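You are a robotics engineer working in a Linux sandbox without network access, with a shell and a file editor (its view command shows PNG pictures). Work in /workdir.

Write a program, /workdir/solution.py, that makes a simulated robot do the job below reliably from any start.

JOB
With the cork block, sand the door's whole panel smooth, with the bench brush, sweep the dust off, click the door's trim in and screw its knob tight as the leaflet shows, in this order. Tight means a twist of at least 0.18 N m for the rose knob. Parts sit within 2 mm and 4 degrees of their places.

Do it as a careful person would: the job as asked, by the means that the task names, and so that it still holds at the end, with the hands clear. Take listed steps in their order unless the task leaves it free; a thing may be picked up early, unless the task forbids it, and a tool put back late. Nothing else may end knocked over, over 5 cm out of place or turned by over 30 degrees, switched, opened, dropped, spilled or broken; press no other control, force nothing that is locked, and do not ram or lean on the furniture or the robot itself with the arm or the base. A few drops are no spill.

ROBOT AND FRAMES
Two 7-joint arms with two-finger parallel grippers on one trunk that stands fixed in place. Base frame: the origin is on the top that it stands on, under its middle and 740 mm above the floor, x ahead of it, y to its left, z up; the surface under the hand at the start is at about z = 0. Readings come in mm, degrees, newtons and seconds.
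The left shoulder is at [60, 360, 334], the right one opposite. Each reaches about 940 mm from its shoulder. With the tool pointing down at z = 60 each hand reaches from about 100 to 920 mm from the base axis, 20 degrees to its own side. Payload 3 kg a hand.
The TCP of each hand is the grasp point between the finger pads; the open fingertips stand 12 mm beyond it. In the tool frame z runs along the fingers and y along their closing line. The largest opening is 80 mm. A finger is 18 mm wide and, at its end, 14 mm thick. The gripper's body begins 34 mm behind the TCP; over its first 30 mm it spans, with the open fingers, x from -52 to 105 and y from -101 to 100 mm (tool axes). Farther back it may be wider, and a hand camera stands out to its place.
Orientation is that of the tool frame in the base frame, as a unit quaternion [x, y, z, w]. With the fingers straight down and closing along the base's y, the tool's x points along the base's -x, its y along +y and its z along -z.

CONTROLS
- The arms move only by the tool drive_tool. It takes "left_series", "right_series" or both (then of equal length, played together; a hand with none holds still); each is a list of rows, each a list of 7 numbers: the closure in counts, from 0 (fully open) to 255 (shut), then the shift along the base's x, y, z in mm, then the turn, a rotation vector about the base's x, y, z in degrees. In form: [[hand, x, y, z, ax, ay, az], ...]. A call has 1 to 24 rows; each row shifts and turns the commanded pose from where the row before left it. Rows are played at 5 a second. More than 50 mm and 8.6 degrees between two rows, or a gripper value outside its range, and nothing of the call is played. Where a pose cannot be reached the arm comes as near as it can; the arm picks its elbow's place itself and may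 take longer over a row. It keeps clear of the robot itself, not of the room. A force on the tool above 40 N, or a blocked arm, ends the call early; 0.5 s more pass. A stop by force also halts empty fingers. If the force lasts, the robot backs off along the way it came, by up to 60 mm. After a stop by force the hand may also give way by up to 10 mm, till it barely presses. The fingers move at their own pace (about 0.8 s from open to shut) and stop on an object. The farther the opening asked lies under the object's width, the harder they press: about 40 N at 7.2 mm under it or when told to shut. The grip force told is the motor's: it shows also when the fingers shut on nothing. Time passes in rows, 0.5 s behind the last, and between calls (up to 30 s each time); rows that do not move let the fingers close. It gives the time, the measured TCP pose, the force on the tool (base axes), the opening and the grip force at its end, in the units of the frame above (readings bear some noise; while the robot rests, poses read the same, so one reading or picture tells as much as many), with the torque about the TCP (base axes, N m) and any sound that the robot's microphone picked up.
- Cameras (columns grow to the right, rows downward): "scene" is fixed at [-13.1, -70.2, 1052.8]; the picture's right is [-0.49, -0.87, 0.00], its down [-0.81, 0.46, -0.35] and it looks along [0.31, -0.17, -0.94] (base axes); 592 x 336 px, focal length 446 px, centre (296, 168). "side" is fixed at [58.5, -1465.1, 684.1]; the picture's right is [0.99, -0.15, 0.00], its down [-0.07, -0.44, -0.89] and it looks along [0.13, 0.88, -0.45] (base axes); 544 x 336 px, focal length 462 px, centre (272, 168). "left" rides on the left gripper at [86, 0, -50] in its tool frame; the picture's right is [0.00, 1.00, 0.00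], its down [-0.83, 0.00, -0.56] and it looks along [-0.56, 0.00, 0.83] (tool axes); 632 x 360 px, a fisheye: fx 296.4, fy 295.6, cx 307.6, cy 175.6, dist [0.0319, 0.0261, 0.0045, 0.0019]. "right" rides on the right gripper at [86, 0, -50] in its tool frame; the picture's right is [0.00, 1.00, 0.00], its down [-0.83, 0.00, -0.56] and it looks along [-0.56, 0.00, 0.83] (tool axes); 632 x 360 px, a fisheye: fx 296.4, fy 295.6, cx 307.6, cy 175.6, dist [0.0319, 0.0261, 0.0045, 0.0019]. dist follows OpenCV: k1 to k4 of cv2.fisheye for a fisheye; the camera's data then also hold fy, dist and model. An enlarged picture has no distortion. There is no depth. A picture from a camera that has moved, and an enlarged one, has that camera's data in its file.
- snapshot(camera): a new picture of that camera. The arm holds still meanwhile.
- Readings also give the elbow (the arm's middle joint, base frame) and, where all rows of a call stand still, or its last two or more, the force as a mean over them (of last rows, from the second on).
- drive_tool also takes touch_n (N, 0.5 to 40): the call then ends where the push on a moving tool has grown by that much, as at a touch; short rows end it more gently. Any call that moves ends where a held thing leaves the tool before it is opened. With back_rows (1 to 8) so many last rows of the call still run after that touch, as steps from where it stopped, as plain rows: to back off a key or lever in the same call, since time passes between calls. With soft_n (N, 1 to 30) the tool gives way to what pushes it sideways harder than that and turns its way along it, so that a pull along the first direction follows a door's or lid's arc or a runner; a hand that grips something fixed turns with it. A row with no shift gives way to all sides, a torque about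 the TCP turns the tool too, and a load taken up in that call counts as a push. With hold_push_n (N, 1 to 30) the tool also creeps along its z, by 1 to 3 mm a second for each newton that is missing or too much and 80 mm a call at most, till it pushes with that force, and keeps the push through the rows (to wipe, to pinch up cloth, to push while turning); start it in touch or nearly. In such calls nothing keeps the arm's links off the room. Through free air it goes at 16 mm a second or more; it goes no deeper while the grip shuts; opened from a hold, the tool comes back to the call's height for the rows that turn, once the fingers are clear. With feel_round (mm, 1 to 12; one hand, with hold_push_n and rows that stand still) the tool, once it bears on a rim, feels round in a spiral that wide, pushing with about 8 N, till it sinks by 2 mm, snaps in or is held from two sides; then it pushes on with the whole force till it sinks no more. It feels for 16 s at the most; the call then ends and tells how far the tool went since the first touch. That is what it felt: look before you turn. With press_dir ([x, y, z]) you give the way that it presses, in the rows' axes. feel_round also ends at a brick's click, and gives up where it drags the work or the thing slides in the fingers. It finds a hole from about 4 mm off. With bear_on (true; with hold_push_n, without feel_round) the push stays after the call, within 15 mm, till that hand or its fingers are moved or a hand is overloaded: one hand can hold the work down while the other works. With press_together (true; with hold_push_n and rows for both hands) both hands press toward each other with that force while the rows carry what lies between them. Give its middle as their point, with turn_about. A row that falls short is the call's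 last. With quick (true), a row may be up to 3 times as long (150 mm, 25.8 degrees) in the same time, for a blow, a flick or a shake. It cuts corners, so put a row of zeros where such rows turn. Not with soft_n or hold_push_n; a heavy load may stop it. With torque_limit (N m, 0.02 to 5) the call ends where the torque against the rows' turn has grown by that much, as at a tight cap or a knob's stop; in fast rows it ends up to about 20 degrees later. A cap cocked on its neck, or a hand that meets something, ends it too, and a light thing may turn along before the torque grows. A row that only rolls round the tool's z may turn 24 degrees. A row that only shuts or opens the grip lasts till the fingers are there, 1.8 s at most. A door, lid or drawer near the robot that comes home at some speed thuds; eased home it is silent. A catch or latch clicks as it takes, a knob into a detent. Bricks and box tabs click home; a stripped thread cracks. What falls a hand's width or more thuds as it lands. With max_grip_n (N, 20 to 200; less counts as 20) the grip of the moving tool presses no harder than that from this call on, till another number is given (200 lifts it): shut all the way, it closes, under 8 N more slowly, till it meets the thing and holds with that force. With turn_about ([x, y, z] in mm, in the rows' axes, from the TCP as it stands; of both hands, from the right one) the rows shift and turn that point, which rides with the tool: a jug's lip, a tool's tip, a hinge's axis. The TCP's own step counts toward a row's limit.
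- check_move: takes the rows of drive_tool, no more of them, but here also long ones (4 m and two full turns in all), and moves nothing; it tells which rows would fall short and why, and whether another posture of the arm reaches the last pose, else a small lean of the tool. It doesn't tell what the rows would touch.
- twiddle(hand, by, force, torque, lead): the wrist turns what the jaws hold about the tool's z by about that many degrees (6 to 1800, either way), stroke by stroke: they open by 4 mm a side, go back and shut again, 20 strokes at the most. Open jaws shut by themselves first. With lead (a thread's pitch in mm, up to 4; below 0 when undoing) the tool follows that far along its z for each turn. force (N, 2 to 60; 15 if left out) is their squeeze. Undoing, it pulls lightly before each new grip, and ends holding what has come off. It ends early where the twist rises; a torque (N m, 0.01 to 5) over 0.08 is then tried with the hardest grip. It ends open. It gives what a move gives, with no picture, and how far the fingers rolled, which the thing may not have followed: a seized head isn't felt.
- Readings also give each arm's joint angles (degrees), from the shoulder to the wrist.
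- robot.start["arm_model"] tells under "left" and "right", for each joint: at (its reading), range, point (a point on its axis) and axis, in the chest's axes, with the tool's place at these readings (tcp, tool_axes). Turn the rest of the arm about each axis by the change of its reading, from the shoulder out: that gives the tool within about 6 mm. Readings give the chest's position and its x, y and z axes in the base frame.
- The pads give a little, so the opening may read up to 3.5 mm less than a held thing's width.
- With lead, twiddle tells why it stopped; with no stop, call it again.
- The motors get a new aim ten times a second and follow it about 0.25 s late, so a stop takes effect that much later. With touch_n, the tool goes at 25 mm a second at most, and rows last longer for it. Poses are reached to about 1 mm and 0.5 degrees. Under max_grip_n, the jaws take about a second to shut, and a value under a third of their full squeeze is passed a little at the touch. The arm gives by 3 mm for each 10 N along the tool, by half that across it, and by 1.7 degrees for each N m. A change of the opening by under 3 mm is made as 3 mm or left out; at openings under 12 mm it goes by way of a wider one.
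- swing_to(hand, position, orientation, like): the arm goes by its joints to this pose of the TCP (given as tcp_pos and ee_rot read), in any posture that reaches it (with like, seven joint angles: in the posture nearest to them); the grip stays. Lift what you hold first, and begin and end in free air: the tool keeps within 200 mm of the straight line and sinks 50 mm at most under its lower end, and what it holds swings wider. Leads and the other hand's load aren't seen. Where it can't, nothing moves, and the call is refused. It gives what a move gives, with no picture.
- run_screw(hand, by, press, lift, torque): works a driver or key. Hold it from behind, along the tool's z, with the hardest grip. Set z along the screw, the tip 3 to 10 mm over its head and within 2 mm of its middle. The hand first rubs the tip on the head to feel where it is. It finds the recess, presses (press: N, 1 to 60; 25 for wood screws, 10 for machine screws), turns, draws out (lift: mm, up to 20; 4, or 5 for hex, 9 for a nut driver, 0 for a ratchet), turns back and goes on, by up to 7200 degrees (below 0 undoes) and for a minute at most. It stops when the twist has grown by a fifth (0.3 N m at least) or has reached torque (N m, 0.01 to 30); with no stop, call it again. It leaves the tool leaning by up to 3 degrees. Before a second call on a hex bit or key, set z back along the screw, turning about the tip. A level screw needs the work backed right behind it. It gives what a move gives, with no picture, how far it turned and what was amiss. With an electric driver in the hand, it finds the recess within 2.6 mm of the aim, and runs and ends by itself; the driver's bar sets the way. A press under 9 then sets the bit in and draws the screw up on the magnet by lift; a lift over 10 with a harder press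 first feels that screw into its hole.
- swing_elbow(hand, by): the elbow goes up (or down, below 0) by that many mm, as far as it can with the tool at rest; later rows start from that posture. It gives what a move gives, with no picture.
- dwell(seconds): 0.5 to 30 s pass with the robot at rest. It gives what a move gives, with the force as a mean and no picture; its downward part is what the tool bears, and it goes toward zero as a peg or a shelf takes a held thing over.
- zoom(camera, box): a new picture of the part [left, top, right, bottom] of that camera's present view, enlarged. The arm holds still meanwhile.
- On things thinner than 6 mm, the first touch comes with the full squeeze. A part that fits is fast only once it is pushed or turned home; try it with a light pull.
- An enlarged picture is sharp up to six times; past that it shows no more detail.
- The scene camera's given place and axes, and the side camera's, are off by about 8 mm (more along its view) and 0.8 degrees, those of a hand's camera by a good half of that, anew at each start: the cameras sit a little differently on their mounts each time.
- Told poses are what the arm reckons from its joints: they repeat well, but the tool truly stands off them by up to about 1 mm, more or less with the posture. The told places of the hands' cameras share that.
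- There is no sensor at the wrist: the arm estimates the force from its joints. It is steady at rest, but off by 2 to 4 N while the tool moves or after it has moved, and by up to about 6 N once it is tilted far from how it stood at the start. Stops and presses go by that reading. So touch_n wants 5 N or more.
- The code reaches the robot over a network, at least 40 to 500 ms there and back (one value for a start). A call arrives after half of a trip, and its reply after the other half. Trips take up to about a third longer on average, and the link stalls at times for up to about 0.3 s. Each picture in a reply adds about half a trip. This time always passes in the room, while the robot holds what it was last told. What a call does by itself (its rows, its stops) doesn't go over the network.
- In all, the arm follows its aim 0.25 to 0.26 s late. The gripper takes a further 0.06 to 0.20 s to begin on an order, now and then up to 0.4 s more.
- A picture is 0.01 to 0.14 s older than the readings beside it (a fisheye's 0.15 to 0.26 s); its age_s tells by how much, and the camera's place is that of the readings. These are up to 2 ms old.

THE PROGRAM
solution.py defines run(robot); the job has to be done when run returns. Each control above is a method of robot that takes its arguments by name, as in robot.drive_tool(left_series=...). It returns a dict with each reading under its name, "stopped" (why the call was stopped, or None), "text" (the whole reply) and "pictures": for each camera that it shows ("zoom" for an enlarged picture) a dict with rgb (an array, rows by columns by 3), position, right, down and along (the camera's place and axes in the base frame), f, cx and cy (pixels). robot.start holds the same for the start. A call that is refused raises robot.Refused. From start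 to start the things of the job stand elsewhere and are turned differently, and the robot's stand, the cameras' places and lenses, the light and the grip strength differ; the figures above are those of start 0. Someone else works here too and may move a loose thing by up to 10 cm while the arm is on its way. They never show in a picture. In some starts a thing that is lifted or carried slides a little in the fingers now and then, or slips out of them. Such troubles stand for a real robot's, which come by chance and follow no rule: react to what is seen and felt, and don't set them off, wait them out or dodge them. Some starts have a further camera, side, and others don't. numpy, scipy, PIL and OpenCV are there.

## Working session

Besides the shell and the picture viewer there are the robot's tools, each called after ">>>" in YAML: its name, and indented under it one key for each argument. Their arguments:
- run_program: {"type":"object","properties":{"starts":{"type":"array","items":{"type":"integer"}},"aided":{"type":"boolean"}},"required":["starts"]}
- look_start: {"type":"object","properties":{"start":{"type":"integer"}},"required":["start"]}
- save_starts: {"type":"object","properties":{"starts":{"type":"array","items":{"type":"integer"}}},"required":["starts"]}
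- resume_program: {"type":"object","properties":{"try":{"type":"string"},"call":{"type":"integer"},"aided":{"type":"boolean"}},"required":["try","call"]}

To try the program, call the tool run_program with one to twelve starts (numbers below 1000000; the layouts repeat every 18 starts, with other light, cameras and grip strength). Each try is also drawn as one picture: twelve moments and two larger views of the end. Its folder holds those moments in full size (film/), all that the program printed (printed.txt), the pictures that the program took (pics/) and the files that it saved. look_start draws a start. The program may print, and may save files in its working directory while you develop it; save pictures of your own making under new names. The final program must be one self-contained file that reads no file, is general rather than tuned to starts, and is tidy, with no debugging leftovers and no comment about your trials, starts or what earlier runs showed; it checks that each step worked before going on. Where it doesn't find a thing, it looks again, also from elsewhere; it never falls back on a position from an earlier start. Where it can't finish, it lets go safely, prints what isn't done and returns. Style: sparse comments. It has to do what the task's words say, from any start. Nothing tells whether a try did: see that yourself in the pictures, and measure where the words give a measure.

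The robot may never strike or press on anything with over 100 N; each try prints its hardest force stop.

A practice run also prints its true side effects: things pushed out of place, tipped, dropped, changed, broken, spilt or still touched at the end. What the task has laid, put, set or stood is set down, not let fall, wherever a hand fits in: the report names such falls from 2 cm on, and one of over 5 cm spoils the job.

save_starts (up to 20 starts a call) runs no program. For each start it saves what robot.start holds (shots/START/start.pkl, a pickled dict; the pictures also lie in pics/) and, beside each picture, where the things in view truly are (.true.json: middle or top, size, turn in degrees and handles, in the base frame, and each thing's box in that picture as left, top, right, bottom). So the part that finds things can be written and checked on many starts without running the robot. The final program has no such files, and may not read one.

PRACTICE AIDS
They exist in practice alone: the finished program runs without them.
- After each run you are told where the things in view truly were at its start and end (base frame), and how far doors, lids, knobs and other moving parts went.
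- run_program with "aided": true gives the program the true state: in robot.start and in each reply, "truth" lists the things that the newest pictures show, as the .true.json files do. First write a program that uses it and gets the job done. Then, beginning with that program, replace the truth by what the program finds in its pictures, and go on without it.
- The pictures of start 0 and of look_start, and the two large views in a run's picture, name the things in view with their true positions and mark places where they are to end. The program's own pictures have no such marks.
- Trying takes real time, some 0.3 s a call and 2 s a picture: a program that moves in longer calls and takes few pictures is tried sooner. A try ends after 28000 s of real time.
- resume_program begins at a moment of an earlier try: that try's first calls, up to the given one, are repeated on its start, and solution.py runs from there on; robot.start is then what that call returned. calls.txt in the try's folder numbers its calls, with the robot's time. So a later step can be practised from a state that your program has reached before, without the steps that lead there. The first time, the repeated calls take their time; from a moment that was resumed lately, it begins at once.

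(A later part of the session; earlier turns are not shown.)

```bash
cd /workdir; cat src/c_arm.py src/d_things.py
```

```text
class Arm:
    def __init__(self, robot, side, sounds):
        self.robot, self.side, self.sounds = robot, side, sounds
        self.shoulder = np.add(robot.start['arm_model'][side]['point'][1], robot.start['chest position'])
        self.outward = np.sign(self.shoulder[1])
        self.rest = pose((self.shoulder[0] + 280, self.shoulder[1] + 260 * self.outward, HIGH), 30 * self.outward, 20)
        self.error, self.white = np.zeros(6), np.zeros(3)
        self.closure, self.load = 0, None
        self.read(robot.start)

    def read(self, reply):
        self.reply = reply
        self.pose = pose(reply[self.side + '_tcp_pos'])
        self.pose[:3, :3] = Rot.from_quat(reply[self.side + '_ee_rot']).as_matrix() @ FLIP
        self.width, self.joints = reply[self.side + '_grip_width'], reply[self.side + '_joint angles']
        self.sounds.append(str(reply.get('heard', '')))
        return reply

    def bearing(self, p):
        return np.degrees(np.arctan2(p[1] - self.shoulder[1], p[0] - self.shoulder[0]))

    def stretch(self, T):
        """Distance from shoulder to wrist with the elbow up, and the hand's twist off the arm's plane."""
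        x, y, z = (carry(T, (0, 0, 207)) - self.shoulder) @ T[:3, :3]
        return np.hypot(np.hypot(x, y) - 88, z), np.degrees(np.arctan2(y, x))

    def wrist(self, T):
        """The hand's frame turned into the arm's plane."""
        return T @ pose(yaw=self.stretch(T)[1])

    def strain(self, T):
        distance, twist = self.stretch(T)
        return max(FOLDED - distance, 0) / 2 + max(distance - STRETCHED, 0) * 2 + max(abs(twist) - 100, 0) + abs(twist) / 40

    def unfolded(self, T):
        """The pose, pushed away from the shoulder as far as the elbow needs."""
        outward = pose(carry(pose(yaw=self.bearing(T[:3, 3])), (2, 0, 0)))
        while self.stretch(T)[0] < FOLDED:
            T = outward @ T
        return T

    def path(self, start, target, step=40, detour=False):
        """Poses on the straight way to a target; with detour, bowed round the space too near the shoulder."""
        ends = np.array([[*T[:3, 3], *angles(T)] for T in (start, target)])
        for end in ends:
            end[3] = self.bearing(end) + wrap(end[3] - self.bearing(end))
        change = ends[1] - ends[0]
        count = int(max(norm(change[:3]) / step, norm(change[3:]) / 7.5)) + 1
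        poses = [nudge(v) for v in np.linspace(*ends, count + 1)[1:-1]]
        return [self.unfolded(T) if detour else T for T in poses] + [target]

    def play(self, rows, **options):
        """Play rows; tells whether one of the options ended them, and fails on any other stop."""
        series = [[self.closure, *map(float, row)] for row in rows]
        for i in range(0, len(series), 24):
            stopped = self.read(self.robot.drive_tool(**{self.side + '_series': series[i:i + 24]}, **options))['stopped']
            if self.load and self.width < self.load.width - 5:
                kind, self.load = self.load.kind, None
                raise Failed(f'the {kind} slipped out of the fingers')
            if stopped and not options:
                raise Failed(stopped)
            if stopped:
                return True
        return False

    def follow(self, poses, **options):
        rows = []
        for a, b in zip([self.pose] + poses, poses):
            row = np.r_[b[:3, 3] - a[:3, 3], Rot.from_matrix(b[:3, :3] @ a[:3, :3].T).as_rotvec(degrees=True)]
            parts = int(max(norm(row[:3]) / 49, norm(row[3:]) / 8.5)) + 1
            rows += [row / parts] * parts
        return self.play(rows + [np.zeros(6)], **options)

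    def move(self, target, step=40, detour=False, **options):
        return self.follow(self.path(self.pose, target, step, detour), **options)

    def creep(self, poses):
        if self.follow(poses, touch_n=14):
            raise Failed('the hand met something')

    def swing(self, T, swivel):
        """High in free air: go to a pose with the elbow up (0) or swung inward (1)."""
        turn = -self.outward * self.bearing(T[:3, 3])
        like = np.array([turn, -10, 0, 140, 0, 70, turn + self.outward * angles(T)[0]]) + swivel * ELBOW_INWARD
        self.read(self.robot.swing_to(hand=self.side, position=T[:3, 3].tolist(), like=like.tolist(),
                                      orientation=Rot.from_matrix(T[:3, :3] @ FLIP).as_quat().tolist()))

    def face(self, p):
        """From rest, turn about the shoulder towards a point; on a straight way the elbow would roll over."""
        by = self.bearing(p) - self.bearing(self.rest[:3, 3])
        self.swing(pose(self.shoulder, by) @ pose(-self.shoulder) @ self.rest, 0)

    def straighten(self, T):
        """Swing back to the usual posture if the way here has rolled the elbow or the wrist over."""
        if abs(self.joints[2]) > 30 or abs(self.joints[4]) > 120 or apart(self.pose, T) > 20:
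            with suppress(self.robot.Refused):
                self.swing(T, 0)

    def roll(self, by, **options):
        count = int(abs(by) / 24) + 1
        return self.play([(0, 0, 0, 0, 0, by / count)] * count, **options)

    def settle(self, target, points, tolerance):
        """Hop down onto a pose until these points of the hand stand there; the joints stick in small side steps."""
        for hop in range(8):
            self.creep([raised(target, 7), raised(target, 7), raised(target, 3), target])
            miss = norm((carry(self.pose, points) - carry(target, points))[:, :2], axis=1).max()
            if miss < tolerance + 0.04 * hop:
                return
        if miss > 2:
            raise Failed('the arm does not reach its place')

    def press(self, force, count, **options):
        return self.play(np.zeros((count, 6)), hold_push_n=force, press_dir=[0, 0, -1], **options)

    def sink(self, target, depth, enough):
        """Lower the held thing into an opening, feeling round for it if need be; tells whether it went in."""
        self.move(raised(target, -depth), 0.7, touch_n=9)
        if target[2, 3] - self.pose[2, 3] < enough + 1:
            self.press(9, 3, feel_round=3)
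        return target[2, 3] - self.pose[2, 3] >= enough + apart(self.pose, target) / 3

    def tighten(self, torque):
        reply = self.read(self.robot.twiddle(hand=self.side, by=60, force=15, torque=torque, lead=1))
        return 'torque asked for' in (reply['stopped'] or '')

    def open_to(self, width, **options):
        self.load = None
        self.closure = int(np.clip(255 * (1 - width / 80), 0, 255))
        self.play([np.zeros(6)], **options)

    def aim(self, point, distance, yaw, pitch):
        """The hand's pose from which its camera looks at a point."""
        T = pose(yaw=yaw, pitch=pitch)
        T[:3, 3] = point - carry(T @ MOUNT, (0, 0, distance))
        return self.unfolded(T)

    def snapshot(self):
        return View(self.robot.snapshot(camera=self.side)['pictures'][self.side], self.pose, self.error, self.width, self.white)

    def zoom(self, points):
        """An enlarged picture that takes in these points."""
        lens = self.robot.start['pictures'][self.side]
        view = View(lens, self.pose, self.error, self.width, self.white)
        view.frame = self.pose @ MOUNT @ nudge(self.error)
        uv = view.project(points)
        size = np.array(lens['rgb'].shape[1::-1])
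        half = np.clip(np.ptp(uv, axis=0).max() / 2, 50, size.min() / 2)
        middle = np.clip((uv.min(0) + uv.max(0)) / 2, half, size - half)
        reply = self.robot.zoom(camera=self.side, box=[int(v) for v in (*(middle - half), *(middle + half))])
        return View(reply['pictures']['zoom'], self.pose, self.error, self.width, self.white)


def box_lines(size, eye):
    """The outline of a box as seen from a point in its own frame."""
    limits = np.array([block(size).min(0), block(size).max(0)])
    facing = np.array([eye < limits[0], eye > limits[1]])
    rows = []
    for k, a, b in product(range(3), (0, 1), (0, 1)):
        i, j = (k + 1) % 3, (k + 2) % 3
        if facing[a, i] != facing[b, j]:
            for s in np.linspace(limits[0, k] + 1.5, limits[1, k] - 1.5, min(int(size[k] / 1.5), 40)):
                point, outward = np.zeros(3), np.zeros(3)
                point[[k, i, j]] = s, limits[a, i], limits[b, j]
                outward[[i, j]] = 2 * a - 1, 2 * b - 1
                rows.append((point, np.eye(3)[k], outward))
    return tuple(np.array(rows).transpose(1, 0, 2))


def disc(radius):
    return cv2.getStructuringElement(cv2.MORPH_ELLIPSE, (2 * int(radius) + 1,) * 2)


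def blobs(mask, least):
    """Masks of the connected patches of at least so many pixels."""
    clean = cv2.morphologyEx(mask.astype(np.uint8), cv2.MORPH_OPEN, np.ones((3, 3)))
    count, labels, stats, _ = cv2.connectedComponentsWithStats(cv2.morphologyEx(clean, cv2.MORPH_CLOSE, np.ones((3, 3))))
    return [labels == i for i in range(1, count) if stats[i, cv2.CC_STAT_AREA] >= least]


def pixels(mask):
    return np.argwhere(mask)[:, ::-1].astype(float)


def pixel_size(view, z):
    return (view.eye[2] - z) / view.picture['f']


def footprint(view, mask, z):
    """Pose, length and width of the smallest rectangle round a patch."""
    middle, sides, yaw = cv2.minAreaRect(view.ground(pixels(mask), z)[:, :2].astype(np.float32))
    return pose((*middle, z), wrap(yaw + 90 * (sides[1] > sides[0]), 180)), max(sides), min(sides)


def fit_trim(view, mask, floor):
    """The trim that best explains a gold patch lying at this height, if any does."""
    rough, length, width = footprint(view, mask, floor + 6)
    image = -view.gold * cv2.dilate(mask.astype(np.uint8), np.ones((7, 7)))
    best = (0.8, None)
    for kind in TRIM:
        size = SIZE[kind]
        if -5 < length - size[0] < 28 and -5 < width - size[1] < 28:
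            T, _ = fit_pose(view, product([image], (8, 6, 2 + 4 * pixel_size(view, floor))), partial(box_lines, size),
                            raised(rough, -6), (20, 20, 1e-3, 40, 1e-3, 1e-3))
            covered = view.cover(carry(T, block(size))) & ~view.hidden
            overlap = (covered & mask).sum() / (covered | mask).sum()
            if overlap > best[0]:
                best = (overlap, Thing(kind, pose(T[:3, 3], wrap(angles(T)[0], 90 if kind == 'rose' else 180))))
    return best[1]


def likeness(view, kind, floor):
    """How much each pixel looks like a kind of thing: by its colour, or by the cork's grain."""
    scale = 1 / pixel_size(view, floor)
    yellow = cv2.GaussianBlur(view.yellow, (0, 0), 1.5 * scale)
    brown = view.warm > 0.35
    if kind == 'cork block':
        grey = view.rgb.astype(np.float32).mean(2)
        grey /= np.median(grey[brown])
        grain = abs(cv2.GaussianBlur(grey, (0, 0), 0.7 * scale) - cv2.GaussianBlur(grey, (0, 0), 1.8 * scale))
        grain = cv2.medianBlur(np.clip(grain * 5000, 0, 255).astype(np.uint8), 2 * int(5 * scale) + 1)
        background = np.percentile(grain, 50 if floor < DOOR_HEIGHT / 2 else 25)
        like = np.clip((grain - background) / 30, 0, 1) * np.exp(-((yellow - 0.05) / 0.1) ** 4) * brown
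    elif kind == 'brush':
        like = np.exp(-((yellow - 0.13) / 0.055) ** 2) * brown
    elif kind == 'knob':
        pink = cv2.medianBlur(np.uint8((view.yellow < -0.17) & (view.warm > 0.1)), 2 * int(scale) + 1)
        like = cv2.morphologyEx(pink, cv2.MORPH_CLOSE, disc(6 * scale))
    else:
        like = view.gold > 0.38
    return (like * ~view.hidden).astype(np.float32)


def locate(view, image, shape, T, half):
    """Score and pose of the shape, made of rectangles, that best covers a likeness on the xy plane of a frame."""
    extent = abs(np.reshape(shape, (-1, 2, 2))).max((0, 2)) + 12
    for reach, step, yaws in ((half, 3, range(0, 360, 6)), (extent.max() + 20, 1, range(-5, 6))):
        x, y = np.meshgrid(*[np.arange(-(e // step), e // step + 1) * step for e in extent])
        top = np.float32(np.any([(x0 < x) & (x < x1) & (y0 < y) & (y < y1) for x0, x1, y0, y1 in shape], 0))
        score, T = match(view, image, np.where(top, 1 / top.sum(), -1 / (1 - top).sum()), T, reach, step, yaws, cv2.TM_CCORR)
    return score, T


def find_tool(view, kind, floor, centre, half):
    top = floor + SIZE[kind][2] - 3
    score, T = locate(view, likeness(view, kind, floor), [box_of(kind)[:4]], pose((*centre[:2], top)), half)
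    return Thing(kind, pose((*T[:2, 3], floor), wrap(angles(T)[0], 180))) if score > 0.56 else None


def find_knob(view, foot):
    """The knob standing upright, by the middle of its pink head."""
    for mask in blobs(likeness(view, 'knob', foot), 300 / pixel_size(view, foot) ** 2):
        middle, _ = cv2.minEnclosingCircle(np.float32(view.ground(pixels(mask), foot + HEAD_HEIGHT)[:, :2]))
        if 26 < footprint(view, mask, foot + HEAD_HEIGHT)[2] < 44:
            return Thing('knob', pose((*middle, foot)))
    return None


def ripple(view, T, length):
    """How much the brightness varies along x, in five bands 2 mm apart round a frame's x axis."""
    flat = cv2.GaussianBlur(view.flat(view.light, T, (length / 2 - 4, 6), 0.5), (0, 0), 1.5)
    return np.median(abs(np.diff(flat)), 1)[4:-4:4]


def soles(view, kind, floor):
    """The pixels that show a tool's working side: green paper or dark bristles."""
    if kind == 'cork block':
        mask = (view.yellow > 0.5) & (view.logs[..., 0] < view.light)
    else:
        mask = (view.warm < 0.28) & (view.light < np.percentile(view.light, 98) - 0.9)
    return np.float32(cv2.morphologyEx(np.uint8(mask & ~view.hidden), cv2.MORPH_CLOSE, disc(5 / pixel_size(view, floor))))


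def fit_knob(view, pink, head):
    """Pose and tilt of the knob whose head is near a frame, by the convex outline of its pink part."""
    around = np.radians(np.arange(0, 360, 7.5))
    ring, p = np.c_[np.cos(around), np.sin(around)], head[:3, 3]
    model = np.concatenate([np.c_[r * ring, np.full(len(ring), z - HEAD_HEIGHT)] for z, r in KNOB_PROFILE])
    points = view.ground(pixels(pink > 0.5), p[2])
    extents = (points[norm(points - p, axis=1) < 33, :2] @ ring.T).max(0)
    fits = []
    for tilt, yaw in [(0, angles(head)[0]), *product((LEANING, LYING, ON_EDGE), range(0, 360, 4))]:
        drawn = view.ground(view.project(carry(pose(p, yaw, tilt), model)), p[2])[:, :2]
        shift, error = np.linalg.lstsq(np.c_[ring, np.ones(len(ring))], extents - (drawn @ ring.T).max(0), rcond=None)[:2]
        fits.append((error[0] + 3 * (tilt > 0), tilt, yaw, *shift[:2]))
    _, tilt, yaw, x, y = min(fits)
    T = pose(p + (x, y, 0), yaw)
    stud_up = np.median(view.yellow[view.cover(carry(T, corners(-2, 2, -2, 2, 8, HEAD_HEIGHT)))]) > -0.13
    return T, tilt or ON_TOP * stud_up


def find_astray(view, kind, frame, half):
    """Pose and tilt of a thing that may lie any way up; tipped over, its top points along x or, if it is long, along y."""
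    distance = norm(view.ground(pixels(view.blue >= 0), frame[2, 3]) - frame[:3, 3], axis=1).reshape(view.blue.shape)
    like, sole = likeness(view, kind, frame[2, 3]), soles(view, kind, frame[2, 3]) if kind in TOOLS else 0
    image = np.float32(np.where(view.hidden, 0.4, np.maximum(like, 0.8 * sole)) * np.clip(1.1 - distance / 600, 0, 1))
    frame = raised(frame, 42 if kind in TOOLS else 14)
    fits = [locate(view, image, shape, frame, half) for shape in OUTLINES.get(kind, [[box_of(kind)[:4]]])]
    best = np.argmax([score for score, _ in fits])
    score, T = fits[best]
    if score < 0.42:
        return None
    if kind == 'knob':
        return fit_knob(view, like, pose(T[:3, 3], angles(frame)[0]))
    T = pose(T[:3, 3], angles(frame)[0] + wrap(angles(inv(frame) @ T)[0], 90 if (kind, best) == ('rose', 0) else 180))
    if kind in TOOLS:
        bands = view.flat(sole, T, (40, OUTLINES[kind][best][0][3]), 1).mean(1)
        upright, backwards = bands.mean() < 0.55 * SOLE[kind], bands[-15:].mean() > bands[:15].mean() + 0.2
    else:
        bands = ripple(view, T, SIZE[kind][0])
        upright = best == 0 and (bands[1:4].min() if 'strip' in kind else bands.mean()) > 0.008
        # Trim that lies on its side has a ragged outline where its relief is.
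        halves = np.array_split(view.flat(like, T, (SIZE[kind][0] / 2 - 5, 12), 0.25), 2)
        behind, ahead = (detrend(half.sum(0)).var() for half in halves)
        backwards = kind != 'rose' and behind > ahead + 0.9
    return (T, 0) if upright else (T @ pose(yaw=180 * backwards), LYING)


def find_feet(view, door):
    """Points where the leaflets, or the wall behind them, meet the bench."""
    frame, step = pose((*view.eye[:2], door[2, 3] - DOOR_HEIGHT)), 4
    paper = (view.warm < 0.2) & (abs(view.yellow) < 0.12) & ~view.cover(carry(door, corners(*DOOR, 0, 0)), 5)
    bench = (view.warm > 0.25) & (cv2.GaussianBlur(view.yellow, (0, 0), 2) < np.median(view.yellow) + 0.04) & ~view.hidden
    paper, bench = (view.flat(mask.astype(np.float32), frame, (400, 400), step) for mask in (paper, bench))
    middle = len(paper) // 2
    feet = []
    for row in range(len(paper)):
        for column in middle + np.flatnonzero(paper[row, middle:] > 0.5):
            if paper[row, column:column + 15].sum() > 7:
                if bench[row, column - 5:column].sum() > 2:
                    feet.append((column - middle, row - middle, 0))
                break
    feet = np.reshape(feet, (-1, 3))
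    straight = (abs(feet[:, None] - feet[None]) <= (1, 3, 0)).all(2).sum(1) >= 4
    return carry(frame, feet[straight] * step)


def find_clutter(view, floor):
    """Points on whatever else differs from the bench; a long patch counts as a post at its near end."""
    bench = np.maximum(cv2.medianBlur(np.clip(view.warm * 100, 0, 255).astype(np.uint8), 101) / 100, np.median(view.warm))
    gold = view.gold > 0.38
    points = [view.ground(pixels(mask)[::7], floor + 14) for mask in blobs(gold & ~view.hidden, 100)]
    for mask in blobs((view.warm > bench + 0.3) & ~gold & ~view.hidden, 300):
        shadow = view.ground(pixels(mask), floor) - view.eye
        outward = pose(yaw=np.degrees(np.arctan2(*shadow.mean(0)[1::-1])))
        (near, left, _), (far, right, _) = np.percentile(shadow @ outward[:3, :3], (0, 100), axis=0)
        radius = min(right - left, far - near, 30) / 2
        height = (view.eye[2] - floor) * max(1 - (near + radius) / max(far - radius, 1), 0) + 10
        post = grid(near + np.linspace(0, 2 * radius, 5), (left + right) / 2 * near / far + np.linspace(-radius, radius, 5),
                    np.arange(0, height, 10))
        points.append(carry(outward, post) + (*view.eye[:2], floor))
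    return np.concatenate(points + [np.zeros((0, 3))])


def judge_panel(view, door):
    """The share of the panel's marks that are still brown ridges, and their contrast, which dust veils."""
    logs = view.flat(cv2.GaussianBlur(view.logs, (0, 0), 1 / pixel_size(view, door[2, 3])), door, PANEL, 1)
    red, green, blue = np.moveaxis(cv2.morphologyEx(logs, cv2.MORPH_BLACKHAT, disc(12)), -1, 0)
    marks = green > 0.08
    return (marks & (red < 1.1 * green)).sum() / max(marks.sum(), 1), np.percentile(blue, 95)
```

```bash
cd /workdir; cat src/e_scene.py
```

```text
def surface(T, box, gap=5):
    """Points on the top and the sides of a box."""
    points = grid(*[np.linspace(low, high, int((high - low) / gap) + 2) for low, high in np.reshape(box, (3, 2))])
    return carry(T, points[(points == box[1::2]).any(1) | (points == box[::2])[:, :2].any(1)])


def clearance(T, boxes, points):
    """Distance from the nearest point to the boxes of a frame; below zero where a point lies inside one."""
    limits = np.reshape(boxes, (-1, 3, 2))
    local = carry(inv(T), points)
    local = local[((local > limits.min((0, 2)) - 12) & (local < limits.max((0, 2)) + 12)).all(1)].T[:, None]
    out = np.maximum(limits[..., 0].T[..., None] - local, local - limits[..., 1].T[..., None])
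    return (norm(np.maximum(out, 0), axis=0) + np.minimum(out.max(0), 0)).min(initial=12)


def hand_boxes(width):
    return BODY_BOXES + finger_boxes(width)


def crowding(T, boxes, points):
    return max(10 - clearance(T, boxes, points), 0) ** 2 / 4


class Scene:
    """The door, what has been fitted to it, and what the last survey showed round it."""

    def __init__(self, door, shoulders):
        self.door, self.floor = door, door[2, 3] - DOOR_HEIGHT
        turn, z = grid(np.radians(np.arange(-120, 121, 7)), np.arange(0, 450, 15)).T
        column = np.c_[np.where(z < 250, 103, 125)[:, None] * np.c_[np.cos(turn), np.sin(turn)], z]
        self.columns = [column + shoulder * (1, 1, 0) for shoulder in shoulders]
        self.fitted, self.things, self.feet = [], [], {}
        self.clutter = np.zeros((0, 3))

    def over_door(self, p):
        x, y, _ = carry(inv(self.door), p)
        return DOOR[0] < x < DOOR[1] and DOOR[2] < y < DOOR[3]

    def level(self, p):
        """Height of whatever a thing at this place would rest on."""
        points = self.obstacles()
        return points[norm(points[:, :2] - p[:2], axis=1) < 6, 2].max(initial=self.floor)

    def hide(self, view, things, grow):
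        for thing in things:
            view.hidden |= view.cover(carry(thing.pose, corners(*box_of(thing.kind))), grow)

    def find(self, view, kinds, centre, half):
        """The loose things of these kinds that a view shows."""
        self.hide(view, self.fitted, 3)
        things = []
        for on_door, level in enumerate((self.floor, self.door[2, 3])):
            found = [find_tool(view, kind, level, centre, half) for kind in kinds if kind in TOOLS]
            if 'knob' in kinds:
                found.append(find_knob(view, max(level, self.floor + SIZE['holder'][2] - STUD_LENGTH)))
            if set(kinds) & set(TRIM):
                found += [fit_trim(view, mask, level) for mask in blobs(likeness(view, 'trim', level), 500 / pixel_size(view, level) ** 2)
                          if self.over_door(view.ground(pixels(mask).mean(0), self.door[2, 3] + 6)[0]) == on_door]
            things += [thing for thing in found if thing and thing.kind in kinds and self.over_door(thing.pose[:3, 3]) == on_door]
        return things

    def update(self, view, spot):
        self.feet[spot] = find_feet(view, self.door)
        self.things = self.find(view, SIZE, view.eye, 400)
        self.things += [Thing('holder', pose((*thing.pose[:2, 3], self.floor))) for thing in self.things if thing.kind == 'knob']
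        self.hide(view, self.things, 5)
        view.hidden |= view.cover(carry(self.door, np.concatenate([corners(*box) for box in JIG])), 5)
        self.clutter = find_clutter(view, self.floor)

    def candidates(self, kind):
        """The things of a kind; one that lies on the door comes before all others."""
        things = [thing for thing in self.things if thing.kind == kind]
        return [thing for thing in things if self.over_door(thing.pose[:3, 3])] or things

    def backdrop(self):
        """Points on the leaflets and the wall."""
        feet = np.concatenate(list(self.feet.values()))
        leaflets = (feet[:, None] + np.outer(np.arange(0, 266, 12), (0.51, 0, 1))).reshape(-1, 3)
        back = feet[:, 0].max(initial=feet[:, 0].min(initial=self.door[0, 3] + 200) + 200)
        return np.r_[leaflets, grid([back], np.arange(-900, 600, 20), np.arange(0, 700, 20))]

    def obstacles(self, but=None):
        points = [surface(self.door, box, 8) for box in JIG] + [self.clutter, self.backdrop(), *self.columns]
        points += [surface(thing.pose, box_of(thing.kind)) for thing in self.things + self.fitted if thing is not but]
        return np.concatenate(points)

    def free_places(self, kind, near):
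        """Clear spots of the bench beside the door, round a point."""
        points, reach = self.obstacles(), SIZE[kind][0] / 2 + 35
        side = np.sign(near[1] - self.door[1, 3])
        spots = grid(self.door[0, 3] + np.arange(-100, 101, 25), self.door[1, 3] + side * np.arange(230, 381, 25), [self.floor])
        return [pose(p) for p in spots if clearance(pose(p), [(-reach, reach, -50, 50, 0, 60)], points) > 0][::2]

    def slides(self, kind, T):
        """Where a thing can be slid to in a straight line, without meeting anything or leaving what it rests on."""
        points, box, ends = self.obstacles(), [(*box_of(kind)[:4], 5, 40)], []
        least, farthest = min(clearance(T, box, points), 2) - 2, max(abs(T[1, 3] - self.door[1, 3]), 380)
        for yaw in range(0, 360, 45):
            for k in range(1, 7):
                end = T @ pose(carry(pose(yaw=yaw), (15 * k, 0, 0)))
                if clearance(end, box, points) < least or abs(self.level(end[:3, 3]) - T[2, 3]) > 3 or abs(end[1, 3] - self.door[1, 3]) > farthest:
                    break
                ends.append((k, end))
        return [end for k, end in sorted(ends, key=lambda pair: pair[0]) if k % 2 == 0]


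# For each kind: how high over its underside the fingertips end, how the hand may be turned and shifted on it,
# and the gap between it and each open finger.
GRIPS = {'rose': (5, (0, 90, 180, 270), (0,), 9),
         'long strip': (4.5, (0, 180), (-15, -30, 0), 9),
         'short strip': (4.5, (0, 180), (0, -15, 15, -30, 30), 9),
         'plate': (4, (0, 90, 180, 270), (0,), 9),
         'cork block': (14, (0, 180), (0,), 9),
         'brush': (27, (0, 180), (0,), 9),
         'knob': (29, range(0, 360, 30), (0,), 9)}
ASTRAY_GRIPS = {'rose': (4, (0, 90, 180, 270), (0, -8, 8), 8),
                'long strip': (4, (0, 180), (0, -20, 20, -40, 40, -60, 60), 9),
                'short strip': (4, (0, 180), (0, -20, 20, -40, 40), 9),
                'plate': (3.5, (0, 90, 180, 270), (0, -8, 8), 8),
                'cork block': (20, (0, 180), (0, -20, 20), 12),
                'brush': (14, (0, 180), (0, -20, 20), 21),
                'knob': (2, (0, 180), (0,), 9)}

Grip = namedtuple('Grip', 'kind hand width opening')
Plan = namedtuple('Plan', 'cost arm thing grip place')
PITCHES, AWKWARD, WORST = (20, 10, 28, 0), 30, 90


def make_grip(kind, tips, yaw, shift, pitch, gap):
    """A grip gives the hand's pose in the thing's frame."""
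    hand = pose(yaw=yaw) @ pose((shift, 0, 0), 0, pitch)
    hand[2, 3] = tips - carry(hand, corners(-9, 9, 0, 0, -FINGERTIP, 0))[:, 2].min()
    width = SIZE[kind][yaw % 180 == 0]
    return Grip(kind, hand, width, min(width + 2 * gap, 80))


def grips(kind, table, pitches):
    """Ways to hold a thing, each with its cost."""
    tips, yaws, shifts, gap = table[kind]
    for yaw, shift, pitch, narrow in product(yaws, shifts, pitches, (0, 1)):
        grip = make_grip(kind, tips, yaw, shift, pitch, gap - 4 * narrow)
        yield abs(pitch - 17) / 10 + abs(shift - shifts[0]) / 10 + narrow + (grip.width > 60), grip


def best_plan(scene, arms, things, places, table=GRIPS, pitches=PITCHES, preference=8):
    """The easiest way to take one of these things to one of these places; the first place is preferred."""
    best, backdrop = Plan(WORST, None, None, None, None), scene.backdrop()
    for thing in things:
        obstacles = scene.obstacles(but=thing)
        for (arm, change), (cost, grip) in product(arms.items(), grips(thing.kind, table, pitches)):
            pick = thing.pose @ grip.hand
            cost += change + max(arm.strain(raised(pick, dz)) for dz in (0, CLOSE_UP))
            if cost < best.cost:
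                cost += max(crowding(raised(pick, dz), hand_boxes(80 if dz else grip.opening), obstacles) for dz in (0, 50, CLOSE_UP))
                cost += max(crowding(arm.wrist(raised(pick, dz)), FOREARM_BOXES, backdrop) for dz in (0, 50))
            for k, place in enumerate(places if cost < best.cost else []):
                put = place @ grip.hand
                total = cost + preference * (k > 0) + max(arm.strain(raised(put, dz)) for dz in (0, 40))
                if total < best.cost:
                    total += crowding(raised(put, 8), hand_boxes(grip.width + 8), obstacles)
                if total < best.cost:
                    best = Plan(total, arm, thing, grip, place)
    return best
```

```bash
cd /workdir; sed -n 1,290p src/f_job.py
```

```text
class Job:
    def __init__(self, robot):
        self.robot, self.sounds = robot, []
        self.left, self.right = Arm(robot, 'left', self.sounds), Arm(robot, 'right', self.sounds)
        self.arm, self.scene, self.origin = self.right, None, None
        self.last_seen, self.homes, self.dusty_contrast = {}, {}, 0
        # The kind of the thing that has been touched and is not yet known to lie safely again.
        self.astray = None

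    # Getting about

    def other(self):
        return self.left if self.arm is self.right else self.right

    def arms(self, kind=None):
        """The arms that may take a thing, each with the cost of changing to it; a tool has to get back to its place."""
        arms = {self.arm: 0, self.other(): 3}
        if kind in TOOLS and kind in self.homes:
            return {min(arms, key=lambda arm: norm(self.homes[kind][:3, 3] - arm.shoulder)): 0}
        return arms

    def use(self, arm, towards):
        if arm is not self.arm:
            self.travel(self.arm.rest)
            self.arm.straighten(self.arm.rest)
            self.arm = arm
            arm.face(towards)
        return arm

    def travel(self, target):
        """Go to a pose by the lowest of a few routes that keeps clear of everything."""
        arm = self.arm
        points = self.scene.obstacles() if self.scene else np.zeros((0, 3))
        hang = arm.load.hand[2, 3] if arm.load else FINGERTIP
        lane = self.scene.door[0, 3] if self.scene else target[0, 3]
        best = (np.inf, None)
        for level, by_lane in product((60, 85, 130, HIGH - FINGERTIP), (False, True)):
            z = level + hang if by_lane else max(level + hang, arm.pose[2, 3], target[2, 3])
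            stops = [raised(T, max(z - T[2, 3], 0)) for T in (arm.pose, target)]
            if by_lane:
                stops[1:1] = [arm.unfolded(pose((min(lane - T[0, 3], 0), 0, 0)) @ T) for T in stops]
            up, down = arm.path(arm.pose, stops[0], 25), arm.path(stops[-1], target, 25)
            across = [T for a, b in zip(stops, stops[1:]) for T in arm.path(a, b, 30, detour=True)]
            cost = sum(crowding(T, BODY_BOXES, points) for T in up + down)
            cost += sum(crowding(T, hand_boxes(arm.width), points) for T in across)
            cost += sum(crowding(T @ inv(arm.load.hand), [box_of(arm.load.kind)], points) for T in across if arm.load)
            if cost < 0.7 * best[0]:
                best = (cost, up + across + down)
            if cost < 1:
                break
        arm.follow(best[1])

    def back_off(self):
        """After a mishap: put down what is held, and rise clear."""
        arm = self.arm
        if arm.load and not self.snapped():
            try:
                arm.move(raised(arm.pose, 30), 10)
                self.lower(self.origin)
            except Failed:
                if arm.load:
                    arm.move(raised(arm.pose, -arm.pose[2, 3]), 2, touch_n=6)
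        arm.open_to(min(arm.width + 10, 80))
        arm.move(raised(arm.pose, max(130 - arm.pose[2, 3], 0)), 20)
        idle = self.other()
        if apart(idle.pose, idle.rest) > 50:
            idle.move(raised(idle.pose, HIGH - idle.pose[2, 3]))
            idle.move(idle.rest, detour=True)

    def attempt(self, step, tries=6):
        mishaps = (Failed, self.robot.Refused, ValueError, cv2.error)
        for _ in range(tries):
            try:
                if self.astray and not self.snapped():
                    self.retrieve()
                step()
                return True
            except mishaps as trouble:
                print('Trouble:', trouble)
            try:
                self.back_off()
            except mishaps as trouble:
                print('Trouble in backing off:', trouble)
        return False

    # Looking

    def calibrate(self, arm, door, middle, stations, firmness):
        self.use(arm, door[:3, 3]).open_to(80)
        views = []
        for yaw, pitch, distance in stations:
            target = arm.aim(carry(door, (0, middle, 0)), distance, yaw, pitch)
            arm.move(target, detour=True)
            views.append(arm.zoom(carry(door, corners(-95, 95, -182, 132, 0, 0))))
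        arm.move(raised(arm.pose, HIGH - arm.pose[2, 3]))
        door, arm.error = calibrate(views, door, firmness)
        white = np.median(views[0].flat(views[0].logs, door @ pose((0, 134, 0)), (80, 4), 1), (0, 1))
        arm.white = arm.white + white - white[1]
        return door

    def find_door(self):
        for arm in (self.left, self.right):
            arm.move(raised(arm.pose, HIGH - arm.pose[2, 3]))
        for arm in (self.left, self.right):
            arm.move(arm.rest, detour=True)
        arm = self.arm = self.right
        for y in (-330, -60, -560):
            arm.move(arm.unfolded(pose((400, y, HIGH), 0, 25)), detour=True)
            view = arm.snapshot()
            score, door = match(view, view.blue, door_template(3), pose((*view.eye[:2], DOOR_HEIGHT)), 420, 3, range(0, 360, 4))
            if score > 0.65:
                break
        else:
            raise Failed('the door was not seen')
        stations = ((0, 30, 300), (0, 0, 330), (70, 10, 330), (60, 35, 280), (-70, 10, 330), (-60, 35, 280))
        door = self.calibrate(arm, door, -25, stations, 0.01)
        scene = Scene(door, [self.left.shoulder, self.right.shoulder])
        arm.move(pose((door[0, 3] + 80, door[1, 3], HIGH), 0, 10), detour=True)
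        scene.feet['door'] = find_feet(arm.snapshot(), door)
        self.calibrate(self.left, door, 20, ((-10, 30, 280), (-30, 10, 330), (-110, 0, 300), (-70, 10, 250)), 1)
        self.scene = scene

    def look_down(self, point, distance, half):
        target = self.arm.aim(point, distance, 0, 34)
        if self.arm.strain(target) > 10:
            target = self.use(self.other(), point).aim(point, distance, 0, 34)
        obstacles = self.scene.obstacles()
        for _ in range(20):
            if clearance(target, hand_boxes(80), obstacles) < 5:
                target = pose((-10, 0, 0)) @ target
        self.travel(target)
        self.arm.straighten(target)
        self.arm.open_to(80)
        return self.arm.zoom(point + corners(-half, half, -half, half, 0, 0))

    def survey(self, spot):
        """Look over the bench from high over a spot given from the door."""
        self.scene.update(self.look_down(np.array([*self.scene.door[:2, 3] + spot, self.scene.floor]), 480, 400), spot)
        self.last_seen.update({thing.kind: spot for thing in self.scene.things})

    def choose(self, kind, places):
        """Look for a thing, from one spot after another, until there is a way to take it."""
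        scene = self.scene

        def plan_for(places, **options):
            return best_plan(scene, self.arms(kind), scene.candidates(kind), places, **options)
        for spot in dict.fromkeys([self.last_seen.get(kind, SPOTS[0]), *SPOTS]):
            self.survey(spot)
            plan = plan_for(places)
            if plan.cost > AWKWARD and kind in TRIM:
                aside = plan_for(scene.free_places(kind, self.arm.pose[:3, 3]), pitches=(*PITCHES, -10, -20))
                if aside.cost + 10 < plan.cost:
                    self.take(aside)
                    self.set_down(aside.place)
                    self.astray = None
                    self.survey(spot)
                    plan = plan_for(places)
            if plan.arm:
                return plan
        raise Failed(f'no {kind} was seen that can be taken')

    # Taking and putting down

    def grasp(self, T, grip, above):
        """Lower the open fingers round a thing until they are there or touch something, and lift it."""
        arm, pick = self.arm, T @ grip.hand
        arm.open_to(grip.opening)
        arm.move(raised(pick, above + 7), 25)
        arm.settle(raised(pick, above), np.zeros((1, 3)), 0.5)
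        if arm.move(pick, 3, touch_n=12):
            # A finger has landed on something: note that for the next try, and slip past it with less room.
            tips = grid([0], np.array([-1, 1]) * (arm.width / 2 + 7), [-FINGERTIP])
            self.scene.clutter = np.r_[self.scene.clutter, carry(arm.pose, tips)]
            arm.move(raised(arm.pose, 4))
            arm.open_to(min(grip.width + 3, grip.opening))
            if arm.move(pick, 2, touch_n=8):
                arm.move(raised(arm.pose, 2))
        arm.open_to(0, max_grip_n=200)
        if arm.width < 7:
            raise Failed(f'the fingers did not close on the {grip.kind}')
        self.origin, self.astray = T, grip.kind
        self.homes.setdefault(grip.kind, T @ pose(yaw=angles(grip.hand)[0]))
        x, _, z = carry(inv(pick), arm.pose[:3, 3])
        arm.load = grip._replace(hand=grip.hand @ pose((x, 0, z)), width=arm.width)
        arm.move(raised(arm.pose, 25), 10)

    def take(self, plan):
        """Look closely at the planned thing, grip it and check the grip."""
        arm, thing, grip = self.use(plan.arm, plan.thing.pose[:3, 3]), plan.thing, plan.grip
        self.scene.things = [other for other in self.scene.things if other is not thing]
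        arm.open_to(80)
        self.travel(raised(thing.pose @ grip.hand, CLOSE_UP))
        view = arm.zoom(carry(thing.pose, block(np.add(SIZE[thing.kind], (60, 60, 0)))))
        near = [found.pose for found in self.scene.find(view, [thing.kind], thing.pose[:3, 3], 100) if apart(found.pose, thing.pose) < 18]
        if not near:
            raise Failed(f'the {thing.kind} is no longer where it was seen')
        yaw = angles(thing.pose)[0]
        T = pose(near[0][:3, 3], yaw + wrap(angles(near[0])[0] - yaw, 90))
        self.grasp(T, grip, SIZE[thing.kind][2] + 14 - GRIPS[thing.kind][0])
        if not -4.5 < arm.width - grip.width < 1.2 or arm.load.hand[2, 3] - grip.hand[2, 3] > 3:
            raise Failed(f'the {thing.kind} does not sit right in the fingers')

    def lower(self, place):
        """Bring the held thing down on a place until it touches; tells how far over the place that was."""
        target = place @ self.arm.load.hand
        self.travel(raised(target, 22))
        if apart(self.arm.pose, target) > 15:
            raise Failed('the arm does not reach its place')
        self.arm.move(raised(target, -12), 1.5, touch_n=6)
        return self.arm.pose[2, 3] - target[2, 3]

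    def release(self):
        arm = self.arm
        arm.open_to(max(arm.load.opening, arm.width + 10))
        arm.move(raised(arm.pose, 60), 15)

    def set_down(self, place):
        self.lower(place)
        self.release()

    # Recovering what has gone astray

    def seek(self, kind, near, tray):
        """Find a thing that may lie any way up, first from high up and then from right over it."""
        scene = self.scene

        def look(p, distance, reach):
            frame, half = pose((*p[:2], scene.level(p)), angles(tray)[0]), SIZE[kind][0] / 2 + reach
            view = self.look_down(frame[:3, 3], distance, half)
            scene.hide(view, [thing for thing in scene.fitted + scene.things if thing.kind in TRIM], 3)
            return find_astray(view, kind, frame, half)
        for p in [near] + [scene.door[:2, 3] + spot for spot in SPOTS[:3]]:
            found = look(p, 450, 220)
            found = found and look(found[0][:3, 3], 280, 45)
            if found:
                T, tilt = found
                return pose((*T[:2, 3], scene.level(T[:3, 3])), angles(T)[0]), tilt
        self.astray = None
        raise Failed(f'the {kind} was not found again')

    def pick_up(self, arm, T, grip):
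        self.use(arm, T[:3, 3])
        self.travel(raised(T @ grip.hand, 80))
        self.grasp(T, grip, 45)

    def drag(self, arm, kind, T, goal):
        """Slide a thing along under the shut fingertips."""
        points = self.scene.obstacles()
        tops = [T @ make_grip(kind, min(SIZE[kind]), yaw, -4, 20, 0).hand for yaw in range(0, 360, 90)]
        top = min(tops, key=lambda hand: arm.strain(hand) + crowding(hand, hand_boxes(0), points))
        self.use(arm, T[:3, 3]).open_to(0)
        self.travel(raised(top, 45))
        arm.move(raised(top, -8), 2, touch_n=6)
        arm.follow(arm.path(arm.pose, goal @ inv(T) @ arm.pose, 6), hold_push_n=7, press_dir=[0, 0, -1])
        arm.move(raised(arm.pose, 40), 10)

    def fetch(self, kind, T, places, preference):
        """Bring a stray thing to one of these places, or just slide it out of a tight spot; gives where it went."""
        def plan_for(poses):
            return best_plan(self.scene, self.arms(), [Thing(kind, at) for at in poses], places, ASTRAY_GRIPS, preference=preference)
        skews = (0, 22, -22, 45, -45) if kind == 'knob' else (0,)
        plan = min((plan_for([T @ pose(yaw=skew)]) for skew in skews), key=lambda plan: plan.cost // 15)
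        slid = plan_for(self.scene.slides(kind, T)) if plan.cost > AWKWARD else plan
        if slid.cost + 25 < plan.cost:
            self.drag(slid.arm, kind, T, slid.thing.pose)
            return slid.thing.pose[:3, 3]
        if not plan.arm:
            raise Failed(f'the {kind} lies where it cannot be taken')
        self.pick_up(plan.arm, plan.thing.pose, plan.grip)
        self.set_down(plan.place)
        return plan.place[:3, 3]

    def hand_over(self, kind, T):
        """Roll a long thing a quarter turn about its length by passing it from the right hand to the left."""
        giver, taker = self.right, self.left
        shift = min(35, SIZE[kind][0] / 2 - 9)
        self.pick_up(giver, T, make_grip(kind, ASTRAY_GRIPS[kind][0], 0, shift, 0, ASTRAY_GRIPS[kind][3]))
        self.travel(pose(MEETING))
        giver.move(pose(MEETING, roll=45))
        grip, height = make_grip(kind, GRIPS[kind][0], 0, -shift, 0, 15), sum(SIZE[kind][1:]) - giver.width
        target = giver.pose @ inv(giver.load.hand) @ pose((0, -giver.width / 2, height / 2), roll=-90) @ grip.hand
        taker.open_to(grip.opening)
        taker.face(np.add(MEETING, (0, 200, 0)))
        taker.move(target @ pose((0, 0, 90)))
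        taker.move(target, 5, touch_n=14)
        taker.open_to(0, max_grip_n=200)
        if taker.width > 7:
            self.arm, taker.load = taker, grip._replace(width=taker.width)
```

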